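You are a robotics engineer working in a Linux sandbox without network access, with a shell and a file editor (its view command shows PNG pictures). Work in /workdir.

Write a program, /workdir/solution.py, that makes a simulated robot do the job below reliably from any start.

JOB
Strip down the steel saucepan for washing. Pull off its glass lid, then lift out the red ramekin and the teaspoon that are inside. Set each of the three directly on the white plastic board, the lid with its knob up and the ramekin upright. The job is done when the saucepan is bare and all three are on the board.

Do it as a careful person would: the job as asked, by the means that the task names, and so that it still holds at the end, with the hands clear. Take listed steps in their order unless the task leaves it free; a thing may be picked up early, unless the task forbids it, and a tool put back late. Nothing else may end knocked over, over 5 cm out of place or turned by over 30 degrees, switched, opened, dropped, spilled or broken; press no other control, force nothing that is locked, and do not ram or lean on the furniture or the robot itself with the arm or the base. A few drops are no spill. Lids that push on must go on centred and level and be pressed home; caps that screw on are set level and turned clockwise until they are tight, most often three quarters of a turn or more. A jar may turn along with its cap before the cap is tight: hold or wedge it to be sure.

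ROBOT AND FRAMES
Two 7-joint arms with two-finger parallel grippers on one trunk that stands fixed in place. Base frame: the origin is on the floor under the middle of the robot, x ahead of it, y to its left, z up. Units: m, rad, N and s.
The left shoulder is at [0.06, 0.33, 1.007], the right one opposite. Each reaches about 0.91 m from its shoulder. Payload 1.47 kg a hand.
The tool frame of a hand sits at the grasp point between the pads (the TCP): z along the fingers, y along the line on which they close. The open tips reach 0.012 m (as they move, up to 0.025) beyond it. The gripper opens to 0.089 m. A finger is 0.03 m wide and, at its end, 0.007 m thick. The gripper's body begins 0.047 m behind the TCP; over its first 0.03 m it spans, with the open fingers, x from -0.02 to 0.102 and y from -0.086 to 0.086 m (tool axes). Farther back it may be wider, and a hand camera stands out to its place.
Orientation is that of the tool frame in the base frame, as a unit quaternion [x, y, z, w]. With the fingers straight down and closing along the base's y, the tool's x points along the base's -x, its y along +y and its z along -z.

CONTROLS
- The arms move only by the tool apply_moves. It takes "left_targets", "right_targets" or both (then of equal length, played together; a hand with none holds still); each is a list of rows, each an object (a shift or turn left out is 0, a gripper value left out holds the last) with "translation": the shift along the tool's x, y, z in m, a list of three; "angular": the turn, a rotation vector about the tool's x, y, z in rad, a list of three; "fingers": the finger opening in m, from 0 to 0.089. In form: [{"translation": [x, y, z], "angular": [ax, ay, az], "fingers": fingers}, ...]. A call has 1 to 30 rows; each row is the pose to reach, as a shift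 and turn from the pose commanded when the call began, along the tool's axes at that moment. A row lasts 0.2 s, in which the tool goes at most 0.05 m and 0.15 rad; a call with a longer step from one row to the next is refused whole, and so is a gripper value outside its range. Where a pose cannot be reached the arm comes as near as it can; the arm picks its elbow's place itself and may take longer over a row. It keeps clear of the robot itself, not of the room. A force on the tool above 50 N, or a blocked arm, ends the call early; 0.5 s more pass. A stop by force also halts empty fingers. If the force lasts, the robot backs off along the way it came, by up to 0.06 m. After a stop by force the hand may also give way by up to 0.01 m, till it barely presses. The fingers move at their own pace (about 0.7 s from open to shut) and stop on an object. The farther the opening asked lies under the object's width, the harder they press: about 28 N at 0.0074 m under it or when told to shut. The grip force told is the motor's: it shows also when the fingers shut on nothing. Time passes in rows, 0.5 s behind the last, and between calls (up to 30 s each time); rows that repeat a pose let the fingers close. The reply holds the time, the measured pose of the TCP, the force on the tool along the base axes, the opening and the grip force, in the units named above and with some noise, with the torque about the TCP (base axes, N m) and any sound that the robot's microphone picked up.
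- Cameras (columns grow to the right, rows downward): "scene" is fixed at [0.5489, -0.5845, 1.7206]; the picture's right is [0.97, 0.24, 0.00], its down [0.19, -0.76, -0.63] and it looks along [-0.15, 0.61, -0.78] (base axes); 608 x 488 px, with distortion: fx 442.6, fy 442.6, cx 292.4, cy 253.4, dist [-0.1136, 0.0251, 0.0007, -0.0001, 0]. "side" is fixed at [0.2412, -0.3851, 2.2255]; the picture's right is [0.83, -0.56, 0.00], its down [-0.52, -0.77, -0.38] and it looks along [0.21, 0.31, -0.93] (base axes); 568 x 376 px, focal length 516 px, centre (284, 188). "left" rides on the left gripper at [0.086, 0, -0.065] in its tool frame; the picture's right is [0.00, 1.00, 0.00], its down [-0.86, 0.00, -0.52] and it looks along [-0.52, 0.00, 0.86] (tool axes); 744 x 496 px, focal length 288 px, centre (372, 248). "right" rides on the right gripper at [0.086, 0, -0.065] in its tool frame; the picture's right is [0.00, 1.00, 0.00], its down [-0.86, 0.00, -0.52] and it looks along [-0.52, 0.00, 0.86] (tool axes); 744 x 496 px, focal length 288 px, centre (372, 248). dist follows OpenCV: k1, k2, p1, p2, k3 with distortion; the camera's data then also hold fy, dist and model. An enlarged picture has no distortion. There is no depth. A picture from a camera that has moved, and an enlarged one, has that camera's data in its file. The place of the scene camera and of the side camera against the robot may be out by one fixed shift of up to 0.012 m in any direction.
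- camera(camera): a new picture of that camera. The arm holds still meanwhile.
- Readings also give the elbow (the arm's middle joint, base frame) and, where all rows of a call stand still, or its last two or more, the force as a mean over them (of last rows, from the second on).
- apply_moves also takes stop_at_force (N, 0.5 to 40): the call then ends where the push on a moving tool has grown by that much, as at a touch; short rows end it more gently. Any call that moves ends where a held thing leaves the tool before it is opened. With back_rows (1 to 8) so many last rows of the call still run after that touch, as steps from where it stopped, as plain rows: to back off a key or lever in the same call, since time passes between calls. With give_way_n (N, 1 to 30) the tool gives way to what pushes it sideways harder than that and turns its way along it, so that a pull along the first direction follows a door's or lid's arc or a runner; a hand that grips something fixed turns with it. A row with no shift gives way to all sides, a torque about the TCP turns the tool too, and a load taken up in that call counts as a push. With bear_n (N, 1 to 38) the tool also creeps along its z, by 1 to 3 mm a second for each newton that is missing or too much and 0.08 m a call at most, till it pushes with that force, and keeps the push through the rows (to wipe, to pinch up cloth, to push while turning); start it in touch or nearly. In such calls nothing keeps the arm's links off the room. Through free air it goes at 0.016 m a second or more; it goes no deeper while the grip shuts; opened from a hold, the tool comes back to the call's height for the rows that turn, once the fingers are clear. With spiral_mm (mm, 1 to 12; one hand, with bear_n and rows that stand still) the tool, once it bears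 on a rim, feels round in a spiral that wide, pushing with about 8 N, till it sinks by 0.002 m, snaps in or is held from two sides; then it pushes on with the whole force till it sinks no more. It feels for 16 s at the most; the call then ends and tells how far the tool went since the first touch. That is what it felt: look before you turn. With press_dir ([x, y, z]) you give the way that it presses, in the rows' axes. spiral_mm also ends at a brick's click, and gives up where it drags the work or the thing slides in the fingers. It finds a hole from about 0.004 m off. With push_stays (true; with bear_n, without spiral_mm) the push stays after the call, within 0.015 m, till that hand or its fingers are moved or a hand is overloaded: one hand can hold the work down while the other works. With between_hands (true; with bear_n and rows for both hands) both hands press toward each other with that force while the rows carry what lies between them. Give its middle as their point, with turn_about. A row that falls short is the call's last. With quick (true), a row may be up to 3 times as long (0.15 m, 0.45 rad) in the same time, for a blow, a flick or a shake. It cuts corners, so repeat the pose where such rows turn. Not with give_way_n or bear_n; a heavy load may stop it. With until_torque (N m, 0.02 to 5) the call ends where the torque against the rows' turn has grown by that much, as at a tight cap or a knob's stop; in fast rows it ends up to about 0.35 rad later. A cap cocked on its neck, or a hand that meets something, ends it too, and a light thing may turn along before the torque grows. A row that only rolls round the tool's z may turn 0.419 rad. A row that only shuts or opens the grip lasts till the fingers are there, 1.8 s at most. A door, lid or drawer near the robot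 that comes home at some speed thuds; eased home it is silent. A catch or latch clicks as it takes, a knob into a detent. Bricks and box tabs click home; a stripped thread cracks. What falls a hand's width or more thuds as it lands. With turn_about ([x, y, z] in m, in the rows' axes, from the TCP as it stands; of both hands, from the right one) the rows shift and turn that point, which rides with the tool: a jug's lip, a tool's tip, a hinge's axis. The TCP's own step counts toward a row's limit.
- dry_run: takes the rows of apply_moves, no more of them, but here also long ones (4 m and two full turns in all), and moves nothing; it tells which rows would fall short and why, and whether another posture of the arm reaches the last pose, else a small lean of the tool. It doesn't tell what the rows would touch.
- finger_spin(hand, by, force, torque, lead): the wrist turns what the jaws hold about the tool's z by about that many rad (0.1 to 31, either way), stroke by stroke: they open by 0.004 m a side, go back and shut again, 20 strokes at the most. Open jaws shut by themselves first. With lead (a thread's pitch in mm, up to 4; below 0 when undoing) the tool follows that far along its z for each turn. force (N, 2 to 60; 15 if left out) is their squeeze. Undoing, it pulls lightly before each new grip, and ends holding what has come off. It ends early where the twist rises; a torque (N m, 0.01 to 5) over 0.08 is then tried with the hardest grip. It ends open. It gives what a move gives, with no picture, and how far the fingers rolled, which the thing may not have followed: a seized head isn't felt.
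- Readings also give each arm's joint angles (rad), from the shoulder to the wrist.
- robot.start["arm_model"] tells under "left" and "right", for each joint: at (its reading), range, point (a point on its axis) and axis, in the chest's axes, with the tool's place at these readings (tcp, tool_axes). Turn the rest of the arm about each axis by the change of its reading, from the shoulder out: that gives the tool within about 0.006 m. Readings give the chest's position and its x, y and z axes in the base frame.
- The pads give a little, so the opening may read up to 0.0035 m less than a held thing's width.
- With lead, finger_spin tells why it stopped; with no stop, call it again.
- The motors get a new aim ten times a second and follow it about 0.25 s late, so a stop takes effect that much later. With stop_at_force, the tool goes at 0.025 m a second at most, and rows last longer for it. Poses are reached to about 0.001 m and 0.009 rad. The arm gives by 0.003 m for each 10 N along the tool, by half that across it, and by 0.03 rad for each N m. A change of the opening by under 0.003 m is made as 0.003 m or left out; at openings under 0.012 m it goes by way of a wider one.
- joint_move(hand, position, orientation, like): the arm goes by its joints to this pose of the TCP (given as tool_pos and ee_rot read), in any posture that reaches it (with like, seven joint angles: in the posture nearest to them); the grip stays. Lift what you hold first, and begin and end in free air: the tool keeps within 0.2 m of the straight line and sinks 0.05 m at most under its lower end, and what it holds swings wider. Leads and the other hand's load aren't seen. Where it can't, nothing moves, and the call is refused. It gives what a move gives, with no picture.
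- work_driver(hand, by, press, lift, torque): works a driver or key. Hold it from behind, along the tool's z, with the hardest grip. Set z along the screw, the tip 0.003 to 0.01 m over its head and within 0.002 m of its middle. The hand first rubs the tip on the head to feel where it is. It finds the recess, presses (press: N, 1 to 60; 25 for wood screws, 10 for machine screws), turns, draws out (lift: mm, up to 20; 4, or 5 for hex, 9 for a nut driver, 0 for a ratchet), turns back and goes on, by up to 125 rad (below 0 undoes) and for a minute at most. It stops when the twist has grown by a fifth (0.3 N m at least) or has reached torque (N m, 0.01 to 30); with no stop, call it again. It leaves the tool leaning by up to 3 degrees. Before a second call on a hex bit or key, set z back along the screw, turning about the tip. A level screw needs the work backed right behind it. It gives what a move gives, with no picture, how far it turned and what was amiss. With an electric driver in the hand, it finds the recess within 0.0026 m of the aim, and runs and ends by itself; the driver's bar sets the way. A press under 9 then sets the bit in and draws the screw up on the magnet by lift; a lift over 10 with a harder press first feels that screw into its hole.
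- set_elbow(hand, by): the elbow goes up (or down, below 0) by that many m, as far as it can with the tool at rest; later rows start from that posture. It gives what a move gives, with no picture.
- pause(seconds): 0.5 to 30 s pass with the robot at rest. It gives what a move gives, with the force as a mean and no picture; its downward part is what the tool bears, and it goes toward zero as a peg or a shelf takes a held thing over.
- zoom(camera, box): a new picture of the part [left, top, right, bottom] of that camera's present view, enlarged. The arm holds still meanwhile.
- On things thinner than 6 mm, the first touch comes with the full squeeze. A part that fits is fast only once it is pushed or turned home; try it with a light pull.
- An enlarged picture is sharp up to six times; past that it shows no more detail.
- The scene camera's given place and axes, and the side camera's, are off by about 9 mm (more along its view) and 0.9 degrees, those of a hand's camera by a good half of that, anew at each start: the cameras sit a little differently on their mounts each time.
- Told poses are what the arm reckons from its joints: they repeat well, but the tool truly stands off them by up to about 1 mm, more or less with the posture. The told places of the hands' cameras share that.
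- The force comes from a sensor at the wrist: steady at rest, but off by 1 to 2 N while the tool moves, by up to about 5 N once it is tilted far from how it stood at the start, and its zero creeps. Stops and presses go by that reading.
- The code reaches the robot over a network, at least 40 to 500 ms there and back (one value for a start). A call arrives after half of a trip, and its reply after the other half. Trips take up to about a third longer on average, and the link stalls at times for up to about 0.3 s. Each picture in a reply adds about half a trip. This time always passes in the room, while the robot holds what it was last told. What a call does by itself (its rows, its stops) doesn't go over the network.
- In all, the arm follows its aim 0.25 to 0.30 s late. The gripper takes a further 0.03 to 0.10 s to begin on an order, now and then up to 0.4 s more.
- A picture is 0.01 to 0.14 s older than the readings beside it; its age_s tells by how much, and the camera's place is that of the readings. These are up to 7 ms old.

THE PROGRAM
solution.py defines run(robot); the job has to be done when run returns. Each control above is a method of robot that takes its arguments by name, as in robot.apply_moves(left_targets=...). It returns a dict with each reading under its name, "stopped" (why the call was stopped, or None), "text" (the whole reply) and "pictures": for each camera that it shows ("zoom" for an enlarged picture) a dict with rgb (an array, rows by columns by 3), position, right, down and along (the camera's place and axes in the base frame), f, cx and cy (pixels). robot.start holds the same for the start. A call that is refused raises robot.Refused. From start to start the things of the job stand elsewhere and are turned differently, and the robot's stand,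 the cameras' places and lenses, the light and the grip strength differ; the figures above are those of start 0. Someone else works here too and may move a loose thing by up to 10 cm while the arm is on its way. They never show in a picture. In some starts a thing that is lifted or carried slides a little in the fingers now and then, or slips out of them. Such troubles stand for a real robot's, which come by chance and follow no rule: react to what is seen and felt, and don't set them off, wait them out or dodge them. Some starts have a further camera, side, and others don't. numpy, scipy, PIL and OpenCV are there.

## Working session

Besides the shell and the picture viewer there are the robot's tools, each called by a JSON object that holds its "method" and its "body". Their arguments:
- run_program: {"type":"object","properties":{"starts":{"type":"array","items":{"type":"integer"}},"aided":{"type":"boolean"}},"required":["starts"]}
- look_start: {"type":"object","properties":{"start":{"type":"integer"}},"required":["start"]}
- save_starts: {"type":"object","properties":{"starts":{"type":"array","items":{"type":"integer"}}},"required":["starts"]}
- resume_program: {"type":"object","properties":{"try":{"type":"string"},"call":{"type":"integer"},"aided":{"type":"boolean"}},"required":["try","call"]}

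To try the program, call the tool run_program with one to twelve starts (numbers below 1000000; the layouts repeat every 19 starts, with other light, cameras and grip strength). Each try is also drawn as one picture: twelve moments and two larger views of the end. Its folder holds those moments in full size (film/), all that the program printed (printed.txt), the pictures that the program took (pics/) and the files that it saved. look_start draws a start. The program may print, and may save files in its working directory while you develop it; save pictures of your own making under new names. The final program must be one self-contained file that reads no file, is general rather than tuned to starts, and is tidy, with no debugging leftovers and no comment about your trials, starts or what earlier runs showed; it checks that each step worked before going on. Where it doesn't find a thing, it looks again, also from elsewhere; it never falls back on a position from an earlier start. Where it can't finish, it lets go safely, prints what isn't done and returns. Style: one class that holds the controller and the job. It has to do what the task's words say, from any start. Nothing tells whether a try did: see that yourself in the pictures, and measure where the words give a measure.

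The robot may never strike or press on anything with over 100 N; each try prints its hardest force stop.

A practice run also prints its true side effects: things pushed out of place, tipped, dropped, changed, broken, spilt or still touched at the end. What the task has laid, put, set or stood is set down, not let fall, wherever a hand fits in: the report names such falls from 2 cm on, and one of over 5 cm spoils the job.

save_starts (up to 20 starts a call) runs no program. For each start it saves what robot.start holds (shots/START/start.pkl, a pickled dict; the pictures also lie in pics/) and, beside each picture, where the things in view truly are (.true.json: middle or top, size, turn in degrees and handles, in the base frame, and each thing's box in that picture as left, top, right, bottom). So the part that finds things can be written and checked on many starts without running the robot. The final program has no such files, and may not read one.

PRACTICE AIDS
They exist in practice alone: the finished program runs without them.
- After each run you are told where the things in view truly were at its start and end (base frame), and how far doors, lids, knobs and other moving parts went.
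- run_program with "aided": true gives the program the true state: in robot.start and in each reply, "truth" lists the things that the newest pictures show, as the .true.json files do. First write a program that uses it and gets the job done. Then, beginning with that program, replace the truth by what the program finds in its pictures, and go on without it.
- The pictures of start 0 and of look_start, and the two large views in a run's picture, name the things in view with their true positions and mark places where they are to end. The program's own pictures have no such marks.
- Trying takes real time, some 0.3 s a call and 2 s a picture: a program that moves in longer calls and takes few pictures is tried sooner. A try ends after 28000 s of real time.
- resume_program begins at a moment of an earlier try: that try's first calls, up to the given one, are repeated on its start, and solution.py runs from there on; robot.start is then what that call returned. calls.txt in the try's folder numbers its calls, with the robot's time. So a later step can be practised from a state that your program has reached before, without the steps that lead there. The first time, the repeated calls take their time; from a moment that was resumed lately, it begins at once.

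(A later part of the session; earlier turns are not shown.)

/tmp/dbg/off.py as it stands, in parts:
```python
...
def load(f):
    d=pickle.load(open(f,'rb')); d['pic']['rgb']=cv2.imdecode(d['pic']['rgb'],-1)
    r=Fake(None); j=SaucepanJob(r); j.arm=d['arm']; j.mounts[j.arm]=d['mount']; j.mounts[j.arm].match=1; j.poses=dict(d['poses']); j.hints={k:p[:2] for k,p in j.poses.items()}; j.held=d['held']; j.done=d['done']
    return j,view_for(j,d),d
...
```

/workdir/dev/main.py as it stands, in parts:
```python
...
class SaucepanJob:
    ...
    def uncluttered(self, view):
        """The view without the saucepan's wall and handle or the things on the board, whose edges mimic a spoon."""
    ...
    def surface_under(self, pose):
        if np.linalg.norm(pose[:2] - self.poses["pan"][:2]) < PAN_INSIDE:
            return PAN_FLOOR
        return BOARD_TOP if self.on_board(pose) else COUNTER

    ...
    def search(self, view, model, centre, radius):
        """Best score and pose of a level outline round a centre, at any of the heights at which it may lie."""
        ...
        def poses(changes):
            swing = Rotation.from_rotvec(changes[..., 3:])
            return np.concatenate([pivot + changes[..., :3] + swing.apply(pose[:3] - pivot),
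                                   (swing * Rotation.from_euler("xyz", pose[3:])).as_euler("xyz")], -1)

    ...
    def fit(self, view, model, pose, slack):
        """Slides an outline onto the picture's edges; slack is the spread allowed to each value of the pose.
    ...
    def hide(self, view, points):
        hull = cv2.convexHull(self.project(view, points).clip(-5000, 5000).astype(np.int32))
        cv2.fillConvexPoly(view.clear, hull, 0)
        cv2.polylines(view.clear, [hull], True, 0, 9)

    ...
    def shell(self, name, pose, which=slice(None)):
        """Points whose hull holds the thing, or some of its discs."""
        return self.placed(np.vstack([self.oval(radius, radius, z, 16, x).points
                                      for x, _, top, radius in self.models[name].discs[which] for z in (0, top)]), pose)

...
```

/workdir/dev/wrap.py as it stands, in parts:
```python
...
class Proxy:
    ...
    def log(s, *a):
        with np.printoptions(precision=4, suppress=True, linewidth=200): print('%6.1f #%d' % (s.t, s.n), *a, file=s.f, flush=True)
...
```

{"method": "run_program", "body": {"starts": [0,1,2,3,4,5,6,7], "aided": true}}

```text
start 0: the program ran to its end; ended at 145 s after 81 calls; force stops 0; side effects: none; picture: runs/022_start0/film.png
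truly, at the start (base frame, m): saucepan lid middle [0.563, 0.25, 1.015], turned -90.0 degrees; plastic board middle [0.487, -0.167, 0.906], turned -6.0 degrees; ramekin middle [0.588, 0.25, 0.928], turned -90.0 degrees; teaspoon middle [0.533, 0.248, 0.912], turned -89.0 degrees; saucepan middle [0.563, 0.167, 0.949], turned -90.0 degrees
truly, at the end (base frame, m): saucepan lid middle [0.528, -0.178, 0.941], turned -71.0 degrees; plastic board middle [0.487, -0.167, 0.906], turned -6.0 degrees; ramekin middle [0.379, -0.218, 0.934], turned -42.0 degrees; teaspoon middle [0.403, -0.073, 0.918], turned -172.0 degrees; wire clamp bow middle [0.792, -0.067, 1.021], slid to 0.0015 (shut 0.0, open 0.009); wooden jar lid middle [0.8, -0.1, 1.021], turned to -0.0 degrees (shut 0.0, open 125.0); wire clamp loop middle [0.792, -0.068, 1.005], turned to -0.5 degrees (shut 0.0, open 235.0); heap of mustard middle [0.744, -0.157, 0.927]; little mustard dish middle [0.744, -0.157, 0.918], turned -98.0 degrees; wire clamp lever middle [0.791, -0.063, 0.982], turned to -0.0 degrees (shut 0.0, open 155.0); clip-top mustard jar middle [0.8, -0.099, 0.957], turned -76.0 degrees; utensil drawer middle [0.556, -0.2, 0.768], slid to 0.0 (shut 0.0, open 0.34); saucepan middle [0.563, 0.167, 0.949], turned -90.0 degrees; frankfurter sausage middle [0.8, -0.203, 0.927]; hot dog bun middle [0.806, -0.21, 0.931]
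truly, parts that move: cutlery drawer slides from 0 (shut) to 340 (open) mm: 0 at the start, 0 to 0 on the way, 0 at the end; wire clamp bow slides from 0 (shut) to 9 (open) mm: 1.5 at the start, 1.5 to 1.5 on the way, 1.5 at the end; wooden jar lid turns from 0 (shut) to 125 (open) degrees: -0 at the start, -0 to -0 on the way, -0 at the end; wire clamp lever turns from 0 (shut) to 155 (open) degrees: -0 at the start, -0 to -0 on the way, -0 at the end; utensil drawer slides from 0 (shut) to 340 (open) mm: 0 at the start, 0 to 0 on the way, 0 at the end; wire clamp loop turns from 0 (shut) to 235 (open) degrees: -0.5 at the start, -0.5 to -0.5 on the way, -0.5 at the end
Done: the saucepan is bare, and lid, ramekin and teaspoon are on the board.
t 145.0 []

start 1: the program ran to its end; ended at 221 s after 121 calls; force stops 0; side effects: none; picture: runs/022_start1/film.png
truly, at the start (base frame, m): saucepan lid middle [0.513, 0.25, 1.015], turned -90.0 degrees; plastic board middle [0.452, -0.179, 0.906], turned 177.0 degrees; ramekin middle [0.538, 0.25, 0.928], turned -90.0 degrees; teaspoon middle [0.483, 0.248, 0.912], turned -89.0 degrees; wire clamp bow middle [0.742, -0.067, 1.021], slid to 0.0015 (shut 0.0, open 0.009); wooden jar lid middle [0.75, -0.1, 1.021], turned to -0.0 degrees (shut 0.0, open 125.0); wire clamp lever middle [0.741, -0.063, 0.982], turned to -0.0 degrees (shut 0.0, open 155.0); heap of mustard middle [0.695, -0.156, 0.927]; little mustard dish middle [0.695, -0.157, 0.918], turned -92.0 degrees; saucepan middle [0.513, 0.167, 0.949], turned -90.0 degrees; clip-top mustard jar middle [0.75, -0.099, 0.957], turned -76.0 degrees
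truly, at the end (base frame, m): saucepan lid middle [0.499, -0.162, 0.941], turned -103.0 degrees; plastic board middle [0.452, -0.18, 0.906], turned 176.0 degrees; ramekin middle [0.354, -0.107, 0.934], turned 150.0 degrees; teaspoon middle [0.373, -0.235, 0.918], turned 163.0 degrees; wire clamp bow middle [0.742, -0.067, 1.021], slid to 0.0015 (shut 0.0, open 0.009); wooden jar lid middle [0.75, -0.1, 1.021], turned to -0.0 degrees (shut 0.0, open 125.0); wire clamp loop middle [0.742, -0.068, 1.005], turned to -0.5 degrees (shut 0.0, open 235.0); heap of mustard middle [0.695, -0.156, 0.927]; little mustard dish middle [0.695, -0.157, 0.918], turned -94.0 degrees; wire clamp lever middle [0.741, -0.063, 0.982], turned to -0.0 degrees (shut 0.0, open 155.0); clip-top mustard jar middle [0.75, -0.099, 0.957], turned -76.0 degrees; utensil drawer middle [0.506, -0.2, 0.768], slid to 0.0 (shut 0.0, open 0.34); frankfurter sausage middle [0.75, -0.203, 0.927]; hot dog bun middle [0.756, -0.21, 0.931]; saucepan middle [0.512, 0.168, 0.949], turned -89.0 degrees; burlap cloth middle [0.764, -0.121, 0.901], its own corners [[0.567, -0.014, 0.901], [0.717, -0.341, 0.901], [0.962, -0.228, 0.901], [0.815, 0.1, 0.901]], 100% lying open
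truly, parts that move: wire clamp bow slides from 0 (shut) to 9 (open) mm: 1.5 at the start, 1.5 to 1.5 on the way, 1.5 at the end; wooden jar lid turns from 0 (shut) to 125 (open) degrees: -0 at the start, -0 to -0 on the way, -0 at the end; wire clamp lever turns from 0 (shut) to 155 (open) degrees: -0 at the start, -0 to -0 on the way, -0 at the end; cutlery drawer slides from 0 (shut) to 340 (open) mm: 0 at the start, 0 to 0 on the way, 0 at the end; utensil drawer slides from 0 (shut) to 340 (open) mm: 0 at the start, 0 to 0 on the way, 0 at the end; wire clamp loop turns from 0 (shut) to 235 (open) degrees: -0.5 at the start, -0.5 to -0.5 on the way, -0.5 at the end
Done: the saucepan is bare, and lid, ramekin and teaspoon are on the board.
t 220.3 ['DROP lid 0.12 w 0.000', 'pick failed spoon']

start 2: the program ran to its end; ended at 191 s after 101 calls; force stops 0; side effects: none; picture: runs/022_start2/film.png
truly, at the start (base frame, m): saucepan lid middle [0.563, 0.3, 1.015], turned -90.0 degrees; plastic board middle [0.464, -0.247, 0.905], turned -85.0 degrees; ramekin middle [0.588, 0.3, 0.928], turned -90.0 degrees; teaspoon middle [0.533, 0.298, 0.912], turned -89.0 degrees; saucepan middle [0.563, 0.217, 0.949], turned -90.0 degrees; wire clamp bow middle [0.792, -0.017, 1.021], slid to 0.0015 (shut 0.0, open 0.009); heap of mustard middle [0.745, -0.107, 0.927]
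truly, at the end (base frame, m): saucepan lid middle [0.449, -0.291, 0.94], turned 180.0 degrees; plastic board middle [0.464, -0.247, 0.905], turned -85.0 degrees; ramekin middle [0.388, -0.148, 0.934], turned -123.0 degrees; teaspoon middle [0.537, -0.147, 0.918], turned 106.0 degrees; heap of mustard middle [0.745, -0.107, 0.927]; little mustard dish middle [0.745, -0.107, 0.918], turned -91.0 degrees; wooden jar lid middle [0.8, -0.05, 1.021], turned to -0.0 degrees (shut 0.0, open 125.0)
truly, parts that move: wire clamp bow slides from 0 (shut) to 9 (open) mm: 1.5 at the start, 1.5 to 1.5 on the way, 1.5 at the end; cutlery drawer slides from 0 (shut) to 340 (open) mm: 0 at the start, 0 to 0 on the way, 0 at the end; wooden jar lid turns from 0 (shut) to 125 (open) degrees: -0 at the start, -0 to -0 on the way, -0 at the end; utensil drawer slides from 0 (shut) to 340 (open) mm: 0 at the start, 0 to 0 on the way, 0 at the end; wire clamp lever turns from 0 (shut) to 155 (open) degrees: -0 at the start, -0 to -0 on the way, -0 at the end; wire clamp loop turns from 0 (shut) to 235 (open) degrees: -0.3 at the start, -0.3 to -0.3 on the way, -0.3 at the end; hob power key slides from 0 (shut) to 2 (open) mm: -0 at the start, -0 to -0 on the way, -0 at the end
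Done: the saucepan is bare, and lid, ramekin and teaspoon are on the board.
t 190.4 ['thud', 'DROP ramekin 0.0 w 0.000']

start 3: the program ran to its end; ended at 271 s after 165 calls; force stops 0; side effects: none; picture: runs/022_start3/film.png
truly, at the start (base frame, m): saucepan lid middle [0.563, 0.25, 1.015], turned -90.0 degrees; plastic board middle [0.487, -0.183, 0.906], turned 175.0 degrees; ramekin middle [0.588, 0.25, 0.928], turned -90.0 degrees; teaspoon middle [0.533, 0.248, 0.912], turned -89.0 degrees; saucepan middle [0.563, 0.167, 0.949], turned -90.0 degrees
truly, at the end (base frame, m): saucepan lid middle [0.533, -0.168, 0.941], turned -128.0 degrees; plastic board middle [0.488, -0.184, 0.906], turned 175.0 degrees; ramekin middle [0.393, -0.107, 0.934], turned -101.0 degrees; teaspoon middle [0.418, -0.242, 0.918], turned 147.0 degrees; wire clamp bow middle [0.792, -0.067, 1.021], slid to 0.0015 (shut 0.0, open 0.009); wooden jar lid middle [0.8, -0.1, 1.021], turned to -0.0 degrees (shut 0.0, open 125.0); heap of mustard middle [0.745, -0.156, 0.927]; wire clamp loop middle [0.792, -0.068, 1.005], turned to -0.5 degrees (shut 0.0, open 235.0); little mustard dish middle [0.744, -0.157, 0.918], turned -97.0 degrees; wire clamp lever middle [0.791, -0.063, 0.982], turned to -0.0 degrees (shut 0.0, open 155.0); clip-top mustard jar middle [0.8, -0.099, 0.957], turned -76.0 degrees; utensil drawer middle [0.556, -0.2, 0.768], slid to 0.0 (shut 0.0, open 0.34); frankfurter sausage middle [0.8, -0.203, 0.927]; saucepan middle [0.562, 0.167, 0.949], turned -90.0 degrees; hot dog bun middle [0.806, -0.21, 0.931]
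truly, parts that move: cutlery drawer slides from 0 (shut) to 340 (open) mm: 0 at the start, 0 to 0 on the way, 0 at the end; wire clamp bow slides from 0 (shut) to 9 (open) mm: 1.5 at the start, 1.5 to 1.5 on the way, 1.5 at the end; wooden jar lid turns from 0 (shut) to 125 (open) degrees: -0 at the start, -0 to -0 on the way, -0 at the end; wire clamp lever turns from 0 (shut) to 155 (open) degrees: -0 at the start, -0 to -0 on the way, -0 at the end; utensil drawer slides from 0 (shut) to 340 (open) mm: 0 at the start, 0 to 0 on the way, 0 at the end; wire clamp loop turns from 0 (shut) to 235 (open) degrees: -0.5 at the start, -0.5 to -0.5 on the way, -0.5 at the end
Done: the saucepan is bare, and lid, ramekin and teaspoon are on the board.
t 270.7 ['thud', 'DROP ramekin 0.55 w 0.000', 'pick failed ramekin', 'pick failed ramekin', 'pick failed ramekin', 'stop:d pose is now the measured one', 'pick failed spoon', 'stop:d pose is now the measured one', 'pick failed spoon']

start 4: the program ran to its end; ended at 262 s after 137 calls; force stops 0; side effects: none; picture: runs/022_start4/film.png
truly, at the start (base frame, m): saucepan lid middle [0.513, 0.2, 1.015], turned -90.0 degrees; plastic board middle [0.42, -0.331, 0.905], turned 87.0 degrees; ramekin middle [0.538, 0.2, 0.928], turned -90.0 degrees; teaspoon middle [0.483, 0.198, 0.912], turned -89.0 degrees; saucepan middle [0.513, 0.117, 0.949], turned -90.0 degrees
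truly, at the end (base frame, m): saucepan lid middle [0.426, -0.377, 0.94], turned -133.0 degrees; plastic board middle [0.42, -0.331, 0.905], turned 87.0 degrees; ramekin middle [0.485, -0.231, 0.934], turned -65.0 degrees; teaspoon middle [0.339, -0.232, 0.918], turned 82.0 degrees; heap of mustard middle [0.695, -0.207, 0.927]; little mustard dish middle [0.695, -0.207, 0.918], turned -91.0 degrees; wooden jar lid middle [0.75, -0.15, 1.021], turned to -0.0 degrees (shut 0.0, open 125.0); frankfurter sausage middle [0.75, -0.253, 0.927]; hot dog bun middle [0.756, -0.26, 0.931]; clip-top mustard jar middle [0.75, -0.149, 0.957], turned -76.0 degrees
truly, parts that move: cutlery drawer slides from 0 (shut) to 340 (open) mm: 0 at the start, 0 to 0 on the way, 0 at the end; wooden jar lid turns from 0 (shut) to 125 (open) degrees: -0 at the start, -0 to -0 on the way, -0 at the end; utensil drawer slides from 0 (shut) to 340 (open) mm: 0 at the start, 0 to 0 on the way, 0 at the end; wire clamp lever turns from 0 (shut) to 155 (open) degrees: -0 at the start, -0 to -0 on the way, -0 at the end; hob power key slides from 0 (shut) to 2 (open) mm: -0 at the start, -0 to -0 on the way, -0 at the end
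Done: the saucepan is bare, and lid, ramekin and teaspoon are on the board.
t 261.9 ['stop:d pose is now the measured one', 'pick failed spoon', 'thud', 'DROP spoon 0.0 w 0.000', 'pick failed spoon']

start 5: the program ran to its end; ended at 191 s after 103 calls; force stops 0; side effects: none; picture: runs/022_start5/film.png
truly, at the start (base frame, m): saucepan lid middle [0.513, 0.25, 1.015], turned -90.0 degrees; plastic board middle [0.442, -0.241, 0.906], turned -5.0 degrees; ramekin middle [0.538, 0.25, 0.928], turned -90.0 degrees; teaspoon middle [0.483, 0.248, 0.912], turned -89.0 degrees; saucepan middle [0.513, 0.167, 0.949], turned -90.0 degrees; wire clamp bow middle [0.742, -0.067, 1.021], slid to 0.0015 (shut 0.0, open 0.009); wooden jar lid middle [0.75, -0.1, 1.021], turned to -0.0 degrees (shut 0.0, open 125.0); wire clamp lever middle [0.741, -0.063, 0.982], turned to -0.0 degrees (shut 0.0, open 155.0); heap of mustard middle [0.695, -0.156, 0.927]
truly, at the end (base frame, m): saucepan lid middle [0.481, -0.262, 0.941], turned -160.0 degrees; plastic board middle [0.442, -0.241, 0.906], turned -5.0 degrees; ramekin middle [0.331, -0.299, 0.934], turned -80.0 degrees; teaspoon middle [0.354, -0.152, 0.918], turned -177.0 degrees; wooden jar lid middle [0.75, -0.1, 1.021], turned to -0.0 degrees (shut 0.0, open 125.0); wire clamp loop middle [0.742, -0.069, 1.005], turned to -2.0 degrees (shut 0.0, open 235.0); heap of mustard middle [0.712, -0.15, 0.927]; little mustard dish middle [0.712, -0.15, 0.918], turned 173.0 degrees; wire clamp lever middle [0.741, -0.064, 0.982], turned to -0.0 degrees (shut 0.0, open 155.0); clip-top mustard jar middle [0.75, -0.099, 0.957], turned -76.0 degrees; frankfurter sausage middle [0.75, -0.203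, 0.927]; hot dog bun middle [0.756, -0.21, 0.931]
truly, parts that move: wire clamp bow slides from 0 (shut) to 9 (open) mm: 1.5 at the start, 1.5 to 1.5 on the way, 1.5 at the end; wooden jar lid turns from 0 (shut) to 125 (open) degrees: -0 at the start, -0 to -0 on the way, -0 at the end; wire clamp lever turns from 0 (shut) to 155 (open) degrees: -0 at the start, -0 to -0 on the way, -0 at the end; cutlery drawer slides from 0 (shut) to 340 (open) mm: 0 at the start, 0 to 0 on the way, 0 at the end; wire clamp loop turns from 0 (shut) to 235 (open) degrees: -0.5 at the start, -2 to -0.5 on the way, -2 at the end; hob power key slides from 0 (shut) to 2 (open) mm: -0 at the start, -0 to -0 on the way, -0 at the end
Done: the saucepan is bare, and lid, ramekin and teaspoon are on the board.
t 190.6 ['DROP spoon 0.3 w 0.000']

start 6: the program ran to its end; ended at 215 s after 117 calls; force stops 0; side effects: none; picture: runs/022_start6/film.png
truly, at the start (base frame, m): saucepan lid middle [0.512, 0.2, 1.015], turned -90.0 degrees; plastic board middle [0.437, -0.283, 0.906], turned 172.0 degrees; ramekin middle [0.537, 0.2, 0.928], turned -90.0 degrees; teaspoon middle [0.483, 0.198, 0.912], turned -89.0 degrees; saucepan middle [0.512, 0.117, 0.949], turned -90.0 degrees; wire clamp bow middle [0.742, -0.117, 1.021], slid to 0.0015 (shut 0.0, open 0.009); wooden jar lid middle [0.75, -0.15, 1.021], turned to -0.0 degrees (shut 0.0, open 125.0); heap of mustard middle [0.695, -0.206, 0.927]; little mustard dish middle [0.695, -0.207, 0.918], turned -92.0 degrees; wire clamp lever middle [0.741, -0.113, 0.982], turned to -0.0 degrees (shut 0.0, open 155.0)
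truly, at the end (base frame, m): saucepan lid middle [0.478, -0.307, 0.941], turned -104.0 degrees; plastic board middle [0.437, -0.283, 0.906], turned 172.0 degrees; ramekin middle [0.325, -0.333, 0.934], turned -73.0 degrees; teaspoon middle [0.358, -0.187, 0.918], turned 21.0 degrees; heap of mustard middle [0.695, -0.206, 0.927]; wooden jar lid middle [0.75, -0.15, 1.021], turned to -0.0 degrees (shut 0.0, open 125.0); wire clamp bow middle [0.742, -0.117, 1.021], slid to 0.0015 (shut 0.0, open 0.009); little mustard dish middle [0.695, -0.206, 0.918], turned -97.0 degrees; wire clamp loop middle [0.742, -0.118, 1.005], turned to -0.5 degrees (shut 0.0, open 235.0); wire clamp lever middle [0.741, -0.113, 0.982], turned to -0.0 degrees (shut 0.0, open 155.0); clip-top mustard jar middle [0.75, -0.149, 0.957], turned -76.0 degrees; frankfurter sausage middle [0.75, -0.253, 0.927]; hot dog bun middle [0.756, -0.26, 0.931]
truly, parts that move: wire clamp bow slides from 0 (shut) to 9 (open) mm: 1.5 at the start, 1.5 to 1.5 on the way, 1.5 at the end; wooden jar lid turns from 0 (shut) to 125 (open) degrees: -0 at the start, -0 to -0 on the way, -0 at the end; wire clamp lever turns from 0 (shut) to 155 (open) degrees: -0 at the start, -0 to -0 on the way, -0 at the end; cutlery drawer slides from 0 (shut) to 340 (open) mm: 0 at the start, 0 to 0 on the way, 0 at the end; utensil drawer slides from 0 (shut) to 340 (open) mm: 0 at the start, 0 to 0 on the way, 0 at the end; wire clamp loop turns from 0 (shut) to 235 (open) degrees: -0.5 at the start, -0.5 to -0.5 on the way, -0.5 at the end; hob power key slides from 0 (shut) to 2 (open) mm: -0 at the start, -0 to -0 on the way, -0 at the end
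Done: the saucepan is bare, and lid, ramekin and teaspoon are on the board.
t 214.4 ['pick failed spoon', 'DROP spoon 0.6 w 0.000']

start 7: the program ran to its end; ended at 296 s after 173 calls; force stops 0; side effects: teaspoon tipped; picture: runs/022_start7/film.png
truly, at the start (base frame, m): saucepan lid middle [0.563, 0.25, 1.015], turned -90.0 degrees; plastic board middle [0.485, -0.177, 0.906], turned -175.0 degrees; ramekin middle [0.588, 0.25, 0.928], turned -90.0 degrees; teaspoon middle [0.533, 0.248, 0.912], turned -89.0 degrees; saucepan middle [0.563, 0.167, 0.949], turned -90.0 degrees; wire clamp bow middle [0.792, -0.067, 1.021], slid to 0.0015 (shut 0.0, open 0.009)
truly, at the end (base frame, m): saucepan lid middle [0.527, -0.185, 0.941], turned -87.0 degrees; plastic board middle [0.485, -0.177, 0.906], turned -175.0 degrees; ramekin middle [0.386, -0.25, 0.934], turned -65.0 degrees; teaspoon middle [0.392, -0.101, 0.919], turned -164.0 degrees; heap of mustard middle [0.745, -0.156, 0.927]; little mustard dish middle [0.745, -0.157, 0.918], turned -94.0 degrees; wooden jar lid middle [0.8, -0.1, 1.021], turned to -0.0 degrees (shut 0.0, open 125.0); utensil drawer middle [0.556, -0.2, 0.768], slid to 0.0 (shut 0.0, open 0.34); wire clamp bow middle [0.792, -0.067, 1.021], slid to 0.0015 (shut 0.0, open 0.009); wire clamp lever middle [0.791, -0.063, 0.982], turned to -0.0 degrees (shut 0.0, open 155.0)
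truly, parts that move: wire clamp bow slides from 0 (shut) to 9 (open) mm: 1.5 at the start, 1.5 to 1.5 on the way, 1.5 at the end; cutlery drawer slides from 0 (shut) to 340 (open) mm: 0 at the start, 0 to 0 on the way, 0 at the end; wooden jar lid turns from 0 (shut) to 125 (open) degrees: -0 at the start, -0 to -0 on the way, -0 at the end; wire clamp lever turns from 0 (shut) to 155 (open) degrees: -0 at the start, -0 to -0 on the way, -0 at the end; utensil drawer slides from 0 (shut) to 340 (open) mm: 0 at the start, 0 to 0 on the way, 0 at the end; wire clamp loop turns from 0 (shut) to 235 (open) degrees: -0.5 at the start, -0.5 to -0.5 on the way, -0.5 at the end
Done: the saucepan is bare, and lid, ramekin and teaspoon are on the board.
t 295.6 ['pick failed spoon', 'stop:d pose is now the measured one', 'pick failed spoon', 'DROP spoon 0.9 w 0.000', 'arm switch', 'pick failed spoon', 'stop:d pose is now the measured one', 'pick failed spoon']
```

```bash
cd /workdir && echo == 3; awk '/DROP/{f=1} f' runs/022_start3/log.txt | grep -E "follow (ramekin|spoon)|grasp|EVENT|hold|l 3 .*w 0.0[01]|force on" | cut -c1-150 | head -70
```

```text
== 3
  75.2 #45 EVENT DROP ramekin 0.55 w 0.000
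  85.5 #53 follow ramekin True match 0.99 [0.4028 0.0272 0.8989 0.     0.     0.    ] err [ 0  1 -1]
  86.7 #55 follow ramekin True match 0.99 [0.4035 0.0286 0.9003 0.     0.     0.    ] err [0 3 0]
  86.7 #55 grasp ramekin left [-39.  18.   0.] [-0.0311 -0.0262  0.0509] reach 0.215 clear 0.080
  86.7 #55 grasp ramekin left [-46.  18.  -0.] [-0.0339 -0.0224  0.0509] reach 0.227 clear 0.080
  91.7 #59 EVENT pick failed ramekin
  96.7 #63 follow ramekin True match 0.99 [0.4028 0.0285 0.9004 0.     0.     0.    ] err [0 2 0]
  96.7 #63 grasp ramekin left [-37.  18.  -0.] [0.0183 0.0363 0.0509] reach 0.225 clear 0.044
  96.7 #63 grasp ramekin left [-44.  18.  -0.] [-0.0332 -0.0234  0.0509] reach 0.223 clear 0.081
 100.9 #67 EVENT pick failed ramekin
 105.9 #71 follow ramekin True match 0.99 [0.4033 0.0287 0.9002 0.     0.     0.    ] err [0 3 0]
 105.9 #71 grasp ramekin left [-34.  18.  -0.] [0.0166 0.0372 0.0509] reach 0.224 clear 0.044
 105.9 #71 grasp ramekin left [-36.  18.  -0.] [0.0178 0.0366 0.0509] reach 0.227 clear 0.043
 111.7 #75 EVENT pick failed ramekin
 115.2 #79 follow ramekin True match 0.99 [0.4035 0.028  0.9007 0.     0.     0.    ] err [0 2 1]
 115.2 #79 grasp ramekin left [-37.  18.   0.] [0.0183 0.0363 0.0509] reach 0.225 clear 0.043
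 115.2 #79 grasp ramekin left [-51.  18.  -0.] [-0.0356 -0.0197  0.0509] reach 0.219 clear 0.080
 117.0 #81 follow ramekin True match 0.99 [0.4048 0.0265 0.9018 0.     0.     0.    ] err [2 0 2]
 123.0 #85 follow ramekin True match 0.99 [0.4043 0.0259 0.9018 0.     0.     0.    ] err [1 0 2]
 126.9 #87    apply l 3 [0.3691, 0.0061, 0.9539] F [-0.5, -0.2, 1.8] w 0.0088 q [0.8, -0.3, 0.0, 2.5, 0.0, 0.6, -0.1]  
 130.6 #90 hold ramekin match 0.95 shift [-0.  1. -2.] tilt 1.6 true 1 [ 0. -1.]
 134.6 #92 hold ramekin match 0.95 shift [-0. -0. -0.] tilt 0.1 true 2 [ 1. -0.]
 140.5 #94    apply l 28 [0.3541, -0.1162, 0.9667] F [-0.9, 0.6, -1.0] w 0.0088 q [0.8, 0.0, 0.1, 2.1, 0.1, 0.7, -0.3] row 20 (left hand): the force o
 141.8 #95    apply l 11 [0.3543, -0.1165, 0.9658] F [-0.9, 0.7, 0.3] w 0.0088 q [0.8, 0.0, 0.1, 2.1, 0.1, 0.7, -0.3] row 4 (left hand): the force on 
 149.4 #101 follow ramekin True match 0.98 [ 0.3941 -0.1059  0.9101  0.      0.      0.    ] err [ 1  1 -1]
 152.1 #103 follow spoon True match 0.73 [0.533  0.2502 0.905  0.     0.     1.5996] err [0 2 0]
 152.1 #103 grasp spoon left [92. 14. 13.] [ 0.0044 -0.0053  0.0307] reach 0.051 clear 0.006
 152.1 #103 grasp spoon left [92. 16. 15.] [ 0.0033 -0.0061  0.0303] reach 0.051 clear 0.008
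 159.0 #105 follow spoon True match 0.71 [0.5316 0.2488 0.905  0.     0.     1.6057] err [-1  1  0]
 167.3 #109 follow spoon True match 0.42 [0.5333 0.2486 0.905  0.     0.     1.606 ] err [0 1 0]
 171.9 #111    apply l 19 [0.5398, 0.252, 0.9361] F [-0.5, -0.6, 1.1] w 0.0218 q [-0.1, 0.4, 0.4, 1.7, -0.3, 1.5, 2.0] row 15 (left hand): the force o
 173.2 #112    apply l 7 [0.5399, 0.2521, 0.9361] F [-0.5, -0.8, 1.7] w 0.0218 q [-0.1, 0.4, 0.4, 1.7, -0.3, 1.5, 2.0] row 3 (left hand): the force on
 174.7 #113    apply l 3 [0.5398, 0.2521, 0.9356] F [0.1, -0.6, 0.1] w 0.0065 q [-0.1, 0.4, 0.4, 1.7, -0.3, 1.5, 2.0]  
 176.3 #114 EVENT stop:d pose is now the measured one
 179.6 #117 EVENT pick failed spoon
 184.4 #120 follow ramekin True match 0.98 [ 0.394 -0.106  0.91   0.     0.     0.   ] err [ 1  1 -1]
 187.2 #122 follow spoon True match 0.82 [0.5343 0.2585 0.905  0.     0.     1.543 ] err [-1  3  1]
 187.2 #122 grasp spoon left [88. 17. 15.] [ 0.0026 -0.0061  0.0302] reach 0.058 clear 0.009
 187.2 #122 grasp spoon left [88. 18. 17.] [ 0.003  -0.007   0.0298] reach 0.058 clear 0.009
 193.2 #124 follow spoon True match 0.69 [0.5357 0.2531 0.905  0.     0.     1.4608] err [ 1 -2  1]
 201.4 #128 follow spoon True match 0.45 [0.5357 0.252  0.905  0.     0.     1.4736] err [ 1 -3  1]
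 205.9 #130    apply l 19 [0.5433, 0.254, 0.9368] F [-0.1, -0.5, 1.0] w 0.0218 q [-0.2, 0.4, 0.5, 1.6, -0.4, 1.6, 2.0] row 14 (left hand): the force o
 207.2 #131    apply l 8 [0.5436, 0.2539, 0.9368] F [-0.4, -0.6, 1.3] w 0.0218 q [-0.2, 0.4, 0.5, 1.6, -0.4, 1.6, 2.0] row 3 (left hand): the force on
 209.4 #132    apply l 3 [0.5431, 0.2538, 0.937] F [1.9, -2.4, 2.1] w 0.0061 q [-0.2, 0.4, 0.5, 1.6, -0.4, 1.6, 2.0]  
 211.2 #133 EVENT stop:d pose is now the measured one
 214.7 #136 EVENT pick failed spoon
 219.4 #139 follow ramekin True match 0.98 [ 0.3939 -0.1057  0.9101  0.      0.      0.    ] err [ 1  1 -1]
 222.2 #141 follow spoon True match 0.96 [0.5482 0.2607 0.905  0.     0.     1.5554] err [ 0  3 -2]
 222.2 #141 grasp spoon left [89. 15.  6.] [-0.0001 -0.0027  0.0311] reach 0.057 clear 0.011
 222.2 #141 grasp spoon left [89. 15.  6.] [ 0.0019 -0.0024  0.031 ] reach 0.058 clear 0.012
 229.0 #143 follow spoon True match 0.71 [0.5479 0.2597 0.905  0.     0.     1.5465] err [ 0  2 -2]
 236.5 #147 follow spoon True match 0.66 [0.5483 0.2585 0.905  0.     0.     1.5427] err [ 0  0 -2]
 241.3 #149    apply l 19 [0.5514, 0.2596, 0.9344] F [-0.4, -0.3, 0.8] w 0.0211 q [-0.2, 0.3, 0.5, 1.8, -0.4, 1.3, 2.0] row 16 (left hand): the force 
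 242.5 #150    apply l 6 [0.5518, 0.2596, 0.9344] F [-0.6, -0.4, 1.0] w 0.0211 q [-0.2, 0.3, 0.5, 1.8, -0.4, 1.3, 2.0] row 3 (left hand): the force on
 244.3 #151    apply l 3 [0.5518, 0.2596, 0.9344] F [-0.2, -0.4, 0.5] w 0.0065 q [-0.2, 0.3, 0.5, 1.8, -0.4, 1.3, 2.0]  
 251.6 #154 hold spoon match -1.00 shift [0. 0. 0.] tilt 0.2 true 4 [-0.  2.]
 255.4 #156 hold spoon match -1.00 shift [0. 0. 0.] tilt 0.2 true 7 [-1.  3.]
 260.9 #158    apply l 28 [0.4141, -0.2423, 0.9423] F [-0.7, 0.4, 2.1] w 0.0061 q [0.5, 0.7, 0.8, 1.3, -0.8, 1.2, 0.9] row 20 (left hand): the force o
 262.2 #159    apply l 11 [0.4146, -0.2427, 0.9423] F [-0.6, -0.1, 1.5] w 0.0061 q [0.5, 0.7, 0.8, 1.3, -0.8, 1.2, 0.9] row 3 (left hand): the force o
 270.7 #165 follow ramekin True match 0.98 [ 0.3941 -0.1056  0.9099  0.      0.      0.    ] err [ 1  1 -1]
 270.7 #165 follow spoon True match 0.81 [ 0.4199 -0.2391  0.9115  0.      0.      5.7153] err [ 2  3 -3]
```

```bash
cd /workdir && echo == 7; awk '/look_spoon/{f=1} f' runs/022_start7/log.txt | grep -E "follow (spoon)|grasp|EVENT|hold|spot|[lr] 3 .*w 0.00|left the" | cut -c1-150 | head -70
```

```text
== 7
  94.1 #57 follow spoon True match 0.59 [0.5309 0.2486 0.905  0.     0.     1.6003] err [-2  1  0]
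  94.1 #57 grasp spoon left [92. 17. 16.] [ 0.0059 -0.0067  0.0301] reach 0.051 clear 0.007
  94.1 #57 spot spoon left reach 0.065 [ 0.3844 -0.0984  0.9115  0.      0.      0.216 ] on board [-0.0914  0.084 ] 0.2s
  94.1 #57 grasp spoon left [92. 17. 14.] [ 0.0048 -0.0056  0.0304] reach 0.051 clear 0.007
 100.7 #59 follow spoon True match 0.64 [0.5328 0.247  0.905  0.     0.     1.6091] err [ 0 -1  0]
 108.5 #63 follow spoon False match 0.04 [0.5328 0.247  0.905  0.     0.     1.6091] err 
 111.2 #65 EVENT pick failed spoon
 118.6 #70 follow spoon True match 0.71 [0.5555 0.2578 0.905  0.     0.     1.6857] err [-3  1  1]
 118.6 #70 grasp spoon left [97. 15.  1.] [ 0.002  -0.0006  0.0312] reach 0.044 clear 0.012
 118.6 #70 spot spoon left reach 0.113 [ 0.3838 -0.0987  0.9115  0.      0.      0.221 ] on board [-0.0913  0.0838] 0.3s
 118.6 #70 grasp spoon left [97. 14.  2.] [ 0.0011 -0.0009  0.0312] reach 0.044 clear 0.012
 125.4 #72 follow spoon True match 0.64 [0.5596 0.2552 0.905  0.     0.     1.6755] err [ 1 -2  1]
 133.3 #76 follow spoon True match 0.52 [0.5587 0.2552 0.905  0.     0.     1.6588] err [ 0 -2  1]
 140.6 #80    apply l 3 [0.5594, 0.2555, 0.9343] F [0.0, 0.5, 1.3] w 0.0065 q [-0.2, 0.3, 0.5, 1.8, -0.4, 1.2, 2.1]  
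 142.2 #81    apply l 6 [0.559, 0.256, 1.0382] F [-0.3, 0.0, -0.2] w 0.0 q [-0.2, 0.2, 0.5, 1.6, -0.3, 1.5, 2.0] row 6 (left hand): the held thing lef
 142.2 #81 EVENT stop:d pose is now the measured one
 145.3 #84 EVENT pick failed spoon
 153.0 #89 follow spoon True match 0.40 [0.5644 0.2568 0.905  0.     0.     2.1116] err [-1 -3 -2]
 153.0 #89 grasp spoon left [-59.  13.   2.] [0.009  0.0008 0.0314] reach 0.137 clear 0.009
 153.0 #89 spot spoon left reach 0.036 [ 0.3955 -0.101   0.9115  0.      0.      0.3356] on board [-0.08    0.0808] 0.3s
 153.0 #89 grasp spoon left [-59.  12.   2.] [0.0093 0.0009 0.0314] reach 0.137 clear 0.010
 157.2 #91 follow spoon True match 0.60 [0.5595 0.2624 0.905  0.     0.     2.195 ] err [-6  2 -2]
 165.8 #95 follow spoon True match 0.37 [0.5591 0.2616 0.905  0.     0.     2.2063] err [-6  2 -2]
 173.3 #99    apply l 3 [0.5531, 0.2683, 0.9334] F [0.1, -0.3, 0.3] w 0.0072 q [0.3, 0.0, -0.2, 2.2, 0.2, 0.8, -1.0]  
 175.2 #100 spot spoon left reach 0.037 [ 0.3954 -0.1016  0.9115  0.      0.      0.3471] on board [-0.0801  0.0802] 0.3s
 181.8 #103 EVENT DROP spoon 0.9 w 0.000
 189.7 #111 follow spoon True match 0.66 [ 0.4184 -0.0387  0.9     0.      0.      2.0133] err [-4  1  0]
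 189.7 #111 grasp spoon right [115.  15.   0.] [-0.0024 -0.      0.0311] reach 0.093 clear 0.045
 189.7 #111 spot spoon right reach 0.188 [ 0.3835 -0.0995  0.9115  0.      0.      0.2355] on board [-0.0929  0.0829] 0.2s
 189.7 #111 EVENT arm switch
 196.4 #114 follow spoon True match 0.66 [ 0.4199 -0.0423  0.9     0.      0.      2.0038] err [-2 -2  0]
 196.4 #114 grasp spoon right [115.  15.  -0.] [-0.0023  0.      0.0311] reach 0.093 clear 0.041
 201.1 #116 follow spoon True match 0.60 [ 0.4239 -0.045   0.9     0.      0.      1.9647] err [ 2 -5  0]
 209.2 #120 follow spoon True match 0.59 [ 0.4251 -0.0475  0.9     0.      0.      1.9796] err [ 3 -8  0]
 216.9 #125 EVENT pick failed spoon
 222.2 #130 follow spoon True match 0.62 [ 0.4188 -0.0422  0.9     0.      0.      2.0226] err [-3 -2  0]
 222.2 #130 grasp spoon right [116.  15.  -0.] [-0.0024  0.      0.0311] reach 0.092 clear 0.046
 222.2 #130 spot spoon right reach 0.192 [ 0.3877 -0.104   0.9115  0.      0.      0.2605] on board [-0.089   0.0835] 0.2s
 222.2 #130 grasp spoon right [116.  15.   0.] [-0.0024 -0.      0.0311] reach 0.092 clear 0.046
 227.0 #132 follow spoon True match 0.49 [ 0.4206 -0.037   0.9     0.      0.      1.9949] err [-1  3  0]
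 235.0 #136 follow spoon True match 0.30 [ 0.4212 -0.038   0.9     0.      0.      1.9805] err [-1  2  0]
 242.0 #140    apply r 3 [0.4223, -0.0411, 0.9376] F [-0.2, -0.1, -0.4] w 0.0061 q [1.0, -0.0, -0.5, 2.2, 0.3, 1.0, -1.6]  
 243.6 #141    apply r 6 [0.4215, -0.041, 1.0434] F [-0.1, 0.0, -0.7] w 0.0 q [1.0, -0.1, -0.4, 2.0, 0.2, 1.2, -1.5] row 6 (right hand): the held thin
 243.6 #141 EVENT stop:d pose is now the measured one
 246.8 #144 EVENT pick failed spoon
 252.3 #149 follow spoon True match 0.66 [ 0.3926 -0.0248  0.9     0.      0.      1.8274] err [-1 -7  8]
 252.3 #149 grasp spoon right [105.  15.  -0.] [-0.0024  0.      0.0311] reach 0.118 clear 0.050
 252.3 #149 spot spoon right reach 0.192 [ 0.387  -0.1042  0.9115  0.      0.      0.258 ] on board [-0.0893  0.0837] 0.2s
 252.3 #149 grasp spoon right [105.  15.  -0.] [-0.0024  0.      0.0311] reach 0.118 clear 0.050
 256.7 #151 follow spoon True match 0.59 [ 0.3924 -0.0213  0.9     0.      0.      1.7753] err [-2 -3  8]
 264.6 #155 follow spoon True match 0.56 [ 0.393  -0.0219  0.9     0.      0.      1.819 ] err [-1 -4  8]
 272.0 #159    apply r 3 [0.3938, -0.0238, 0.9284] F [-0.4, 0.0, 0.1] w 0.0061 q [1.0, -0.1, -0.4, 2.3, 0.3, 0.8, -1.4]  
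 273.8 #160 spot spoon right reach 0.192 [ 0.3871 -0.104   0.9115  0.      0.      0.2554] on board [-0.0892  0.0839] 0.3s
 277.8 #162 hold spoon match -1.00 shift [0. 0. 0.] tilt 0.2 true 172 [-7. -2.]
 281.5 #164 hold spoon match -1.00 shift [0. 0. 0.] tilt 0.2 true 172 [-6. -2.]
 295.6 #173 follow spoon True match 0.38 [ 0.3912 -0.1034  0.9115  0.      0.      0.3445] err [-1 -2  0]
```

```bash
cd /workdir && grep -l "held thing left" runs/*/log.txt | tr '\n' ' '; echo; ls -d runs/*_start{3,7,4,14} | tr '\n' ' '; echo; for r in 009_start3 009_start7 006_start4 006_start3; do echo $r; grep -E "grasp spoon|l 3 .*w 0.00[4-7]|EVENT" runs/$r/log.txt | cut -c1-130; done; sed -n '/#55 grasp ramekin/,/#59 EVENT/p' runs/022_start3/log.txt | cut -c1-260
```

```text
runs/009_start14/log.txt runs/009_start9/log.txt runs/014_start4/log.txt runs/015_start42/log.txt runs/021_start55/log.txt runs/022_start3/log.txt runs/022_start4/log.txt runs/022_start7/log.txt 
runs/006_start3 runs/006_start4 runs/009_start14 runs/009_start3 runs/009_start7 runs/012_start14 runs/012_start4 runs/013_start14 runs/014_start4 runs/022_start3 runs/022_start4 runs/022_start7 
009_start3
  93.5 #57 grasp spoon left [96. 20. 18.] [ 0.0176 -0.0075  0.0294] reach 0.045 clear 0.010
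  93.5 #57 grasp spoon left [96. 20. 18.] [ 0.0293 -0.0074  0.0295] reach 0.048 clear 0.009
 111.9 #65 EVENT pick failed spoon
 119.7 #70 grasp spoon left [98. 20.  3.] [ 0.016  -0.0011  0.0306] reach 0.043 clear 0.014
 119.7 #70 grasp spoon left [98. 20.  3.] [ 0.0157 -0.0012  0.0305] reach 0.043 clear 0.014
 141.4 #80    apply l 3 [0.5615, 0.2611, 0.9343] F [0.0, -0.5, 1.0] w 0.0071 q [-0.2, 0.3, 0.5, 1.7, -0.5, 1.4, 2.2]  
009_start7
  89.5 #57 grasp spoon left [92. 17. 15.] [ 0.0182 -0.006   0.0302] reach 0.052 clear 0.009
  89.5 #57 grasp spoon left [92. 21. 14.] [ 0.023  -0.006   0.0297] reach 0.053 clear 0.010
 110.6 #67    apply l 3 [0.535, 0.2649, 0.937] F [0.6, -1.6, -0.2] w 0.0068 q [-0.2, 0.4, 0.5, 1.7, -0.4, 1.5, 2.1]  
006_start4
006_start3
  86.7 #55 grasp ramekin left [-39.  18.   0.] [-0.0311 -0.0262  0.0509] reach 0.215 clear 0.080
  86.7 #55 spot ramekin left reach 0.175 [ 0.3922 -0.1068  0.9115  0.      0.     -0.7505] on board [ 0.1036 -0.0658] 0.3s
  86.7 #55 grasp ramekin left [-46.  18.  -0.] [-0.0339 -0.0224  0.0509] reach 0.227 clear 0.080
  88.6 #56    apply l 3 [0.3691, 0.0057, 1.0593] F [-0.4, 0.9, -0.2] w 0.0887 q [0.8, -0.3, 0.0, 2.2, 0.0, 1.0, -0.0]  
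  88.6 #57 snap 15 approach_ramekin cal 0.97
  88.6 #57 detect ramekin False score 0.51 [0.4035 0.025  0.905 ]
  90.7 #58    apply l 2 [0.3691, 0.0073, 1.0895] F [-0.5, 0.2, 0.4] w 0.0887 q [0.8, -0.3, 0.0, 2.1, 0.0, 1.0, -0.0]  
  91.7 #59    apply l 2 [0.3447, 0.0318, 1.1283] F [-0.4, 0.5, -0.1] w 0.0887 q [0.8, -0.5, 0.0, 2.1, 0.0, 1.2, -0.0]  
  91.7 #59 EVENT pick failed ramekingrep: runs/006_start4/log.txt: No such file or directory
grep: runs/006_start3/log.txt: No such file or directory
```

```bash
cd /workdir && cat > /tmp/stats.py <<'E'
import glob,re,sys,collections,numpy as np
S=collections.defaultdict(list)
for f in sum((glob.glob(f'runs/{p}_*/log.txt') for p in sys.argv[1:]),[]):
    tag=''
    for l in open(f):
        w=l.split()
        if w[2]=='snap': tag=w[4]
        elif w[2]=='detect': S[tag,w[3],'score',w[4]].append((float(w[6]),f[5:-8]))
        elif w[2]=='follow': S[tag,w[3],'match',w[4]].append((float(w[6]),f[5:-8]))
        elif w[2]=='hold' and w[3]!='spoon': S[tag,w[3],'hold',''].append((float(w[5]),f[5:-8]))
        elif w[2]=='board' and float(w[6])>=0: S[tag,'board','moved',w[4]].append((float(w[6]),f[5:-8]))
        if w[2]=='snap': S['cal','','',''].append((float(w[6]),f[5:-8]))
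for k in sorted(S):
    v=sorted(S[k]); print('%-24s %-8s %-6s %-5s n=%3d min %.2f (%s) med %.2f max %.2f'%(*k,len(v),*v[0],v[len(v)//2][0],v[-1][0]))
E
python /tmp/stats.py 014 015 021 022
```

```text
approach_lid             lid      match  True  n= 39 min 0.82 (014_start12) med 0.87 max 0.92
approach_lid             lid      score  True  n= 39 min 0.49 (022_start1) med 0.63 max 0.68
approach_lid_late        lid      match  True  n= 39 min 0.82 (014_start12) med 0.87 max 0.91
approach_ramekin         ramekin  match  True  n= 41 min 0.96 (015_start46) med 0.98 max 0.99
approach_ramekin         ramekin  score  False n=  3 min 0.50 (022_start3) med 0.51 max 0.54
approach_ramekin         ramekin  score  True  n= 41 min 0.61 (022_start2) med 0.97 max 0.98
approach_ramekin_late    ramekin  match  True  n= 41 min 0.93 (022_start2) med 0.98 max 0.99
approach_spoon           spoon    match  True  n= 60 min 0.49 (014_start17) med 0.61 max 0.80
approach_spoon           spoon    score  True  n= 60 min 0.48 (022_start7) med 0.57 max 0.63
approach_spoon_late      spoon    match  False n=  9 min 0.04 (022_start7) med 0.06 max 0.23
approach_spoon_late      spoon    match  True  n= 51 min 0.27 (014_start2) med 0.48 max 0.66
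cal                                            n=877 min 0.51 (022_start7) med 0.98 max 1.00
look_board               board    match  True  n=181 min 0.59 (015_start40) med 0.98 max 1.00
look_board               board    score  True  n=181 min 0.83 (015_start43) med 0.93 max 0.99
look_board               lid      match  True  n=142 min 0.68 (015_start46) med 0.76 max 0.83
look_board               lid      score  True  n=142 min 0.62 (015_start42) med 0.69 max 0.74
look_board               ramekin  match  True  n= 98 min 0.86 (015_start46) med 0.95 max 0.99
look_board               ramekin  score  True  n= 98 min 0.87 (015_start46) med 0.94 max 0.97
look_board               spoon    match  True  n= 38 min 0.38 (022_start7) med 0.81 max 0.95
look_board               spoon    score  True  n= 38 min 0.61 (014_start2) med 0.68 max 0.84
look_lid                 lid      match  True  n= 39 min 0.77 (015_start47) med 0.83 max 0.91
look_lid                 lid      score  True  n= 39 min 0.53 (014_start12) med 0.61 max 0.68
look_lid                 pan      match  True  n= 39 min 0.23 (022_start3) med 0.33 max 0.66
look_lid                 pan      score  True  n= 39 min 0.60 (022_start1) med 0.69 max 0.72
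look_pan                 pan      match  True  n= 40 min 0.28 (015_start38) med 0.36 max 0.46
look_pan                 pan      score  True  n= 40 min 0.64 (015_start46) med 0.68 max 0.72
look_ramekin             pan      match  True  n= 40 min 0.24 (015_start42) med 0.71 max 0.93
look_ramekin             pan      score  True  n= 40 min 0.68 (015_start46) med 0.74 max 0.80
look_ramekin             ramekin  match  True  n= 45 min 0.94 (015_start46) med 0.98 max 0.99
look_ramekin             ramekin  score  True  n= 45 min 0.70 (022_start3) med 0.97 max 0.98
look_spoon               pan      match  True  n= 56 min 0.25 (022_start1) med 0.66 max 0.93
look_spoon               pan      score  True  n= 56 min 0.61 (015_start46) med 0.66 max 0.71
look_spoon               spoon    match  True  n= 61 min 0.40 (022_start7) med 0.67 max 0.96
look_spoon               spoon    score  True  n= 61 min 0.47 (015_start47) med 0.58 max 0.74
set_down_lid             board    moved  False n= 38 min 0.60 (021_start60) med 0.78 max 0.93
set_down_lid             lid      hold         n= 38 min 0.82 (015_start41) med 0.90 max 0.93
set_down_lid_late        lid      hold         n= 38 min 0.83 (015_start41) med 0.90 max 0.96
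set_down_ramekin         board    moved  False n= 37 min 0.63 (021_start55) med 0.99 max 1.00
set_down_ramekin         ramekin  hold         n= 38 min 0.87 (021_start56) med 0.93 max 0.98
set_down_ramekin_late    ramekin  hold         n= 38 min 0.87 (015_start39) med 0.93 max 0.98
set_down_spoon           board    moved  False n= 20 min 0.50 (015_start42) med 0.95 max 0.99
```

```bash
cd /workdir && cat > /tmp/t12.py <<'E'
import sys; sys.path.insert(0,'dev')
from off import *
np.set_printoptions(precision=2)
A=[];B=[];C=[]
for r in sorted(glob.glob('runs/015_*')+glob.glob('runs/021_*')):
    j,v,d=load(sorted(glob.glob(r+'/*look_spoon.pkl'))[0]); m=j.models['spoon']
    u=j.uncluttered(v); sc,q=j.search(u,m,j.poses['pan'][:2],0.06)
    # paint the spoon out
    mask=np.zeros(v.grey.shape,np.uint8); w=SimpleNamespace(**{**vars(v),'clear':np.ones_like(mask)})
    for k in range(3): j.hide(w,j.shell('spoon',q,slice(k,k+2)))
    u.grey=cv2.inpaint(v.grey.astype(np.uint8),1-w.clear,5,cv2.INPAINT_TELEA).astype(np.float32)
    s2,q2=j.search(u,m,j.poses['pan'][:2],0.06)
    s3,q3=j.search(u,m,j.poses['pan'][:2],0.16)
    f=sorted(glob.glob(r+'/*look_board.pkl'))[2]; j,v,d=load(f); j.done={'lid','ramekin'}; u=j.uncluttered(v); out=[]
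    for c in (j.poses['board'][:2],j.poses['board'][:2]+[0.25,0],j.poses['board'][:2]+[0.15,-0.25]):
        s4,q4=j.search(u,m,c,0.16); _,mt=j.fit(u,m,np.r_[q4[:2],j.surface_under(q4),q4[3:]],m.slack); out+=[s4,mt]
    A.append([sc,s2,s3,*out])
A=np.array(A); print('true, empty pan, around pan, board(s,m), beyond(s,m), beside(s,m)'); print(np.sort(A,0)[[0,1,2,12,-3,-2,-1]])
E
time python /tmp/t12.py
```

```text
Traceback (most recent call last):
  File "/tmp/t12.py", line 14, in <module>
    f=sorted(glob.glob(r+'/*look_board.pkl'))[2]; j,v,d=load(f); j.done={'lid','ramekin'}; u=j.uncluttered(v); out=[]
                                                                                             ~~~~~~~~~~~~~^^^
  File "/workdir/dev/main.py", line 395, in uncluttered
    self.hide(masked, self.shell(name, self.poses[name]))
                                       ~~~~~~~~~~^^^^^^
KeyError: 'ramekin'

real	1m23.879s
user	1m22.487s
sys	0m1.399s
```

```bash
cd /workdir && sed -i "s/f=sorted(glob.glob(r+'\/\*look_board.pkl'))\[2\]/f=[g for g in sorted(glob.glob(r+'\/*look_board.pkl')) if g<sorted(glob.glob(r+'\/*look_spoon.pkl'))[0]][-1]/" /tmp/t12.py && time python /tmp/t12.py
```

```text
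true, empty pan, around pan, board(s,m), beyond(s,m), beside(s,m)
[[0.49 0.35 0.35 0.39 0.26 0.45 0.3  0.36 0.24]
 [0.5  0.37 0.37 0.41 0.3  0.46 0.34 0.36 0.25]
 [0.52 0.38 0.38 0.41 0.35 0.48 0.39 0.36 0.26]
 [0.58 0.4  0.4  0.45 0.41 0.51 0.52 0.4  0.38]
 [0.61 0.42 0.42 0.49 0.46 0.53 0.6  0.45 0.49]
 [0.62 0.42 0.42 0.5  0.46 0.55 0.64 0.51 0.51]
 [0.64 0.43 0.43 0.5  0.5  0.56 0.65 0.54 0.6 ]]
real	1m53.511s
user	1m51.845s
sys	0m1.805s
```

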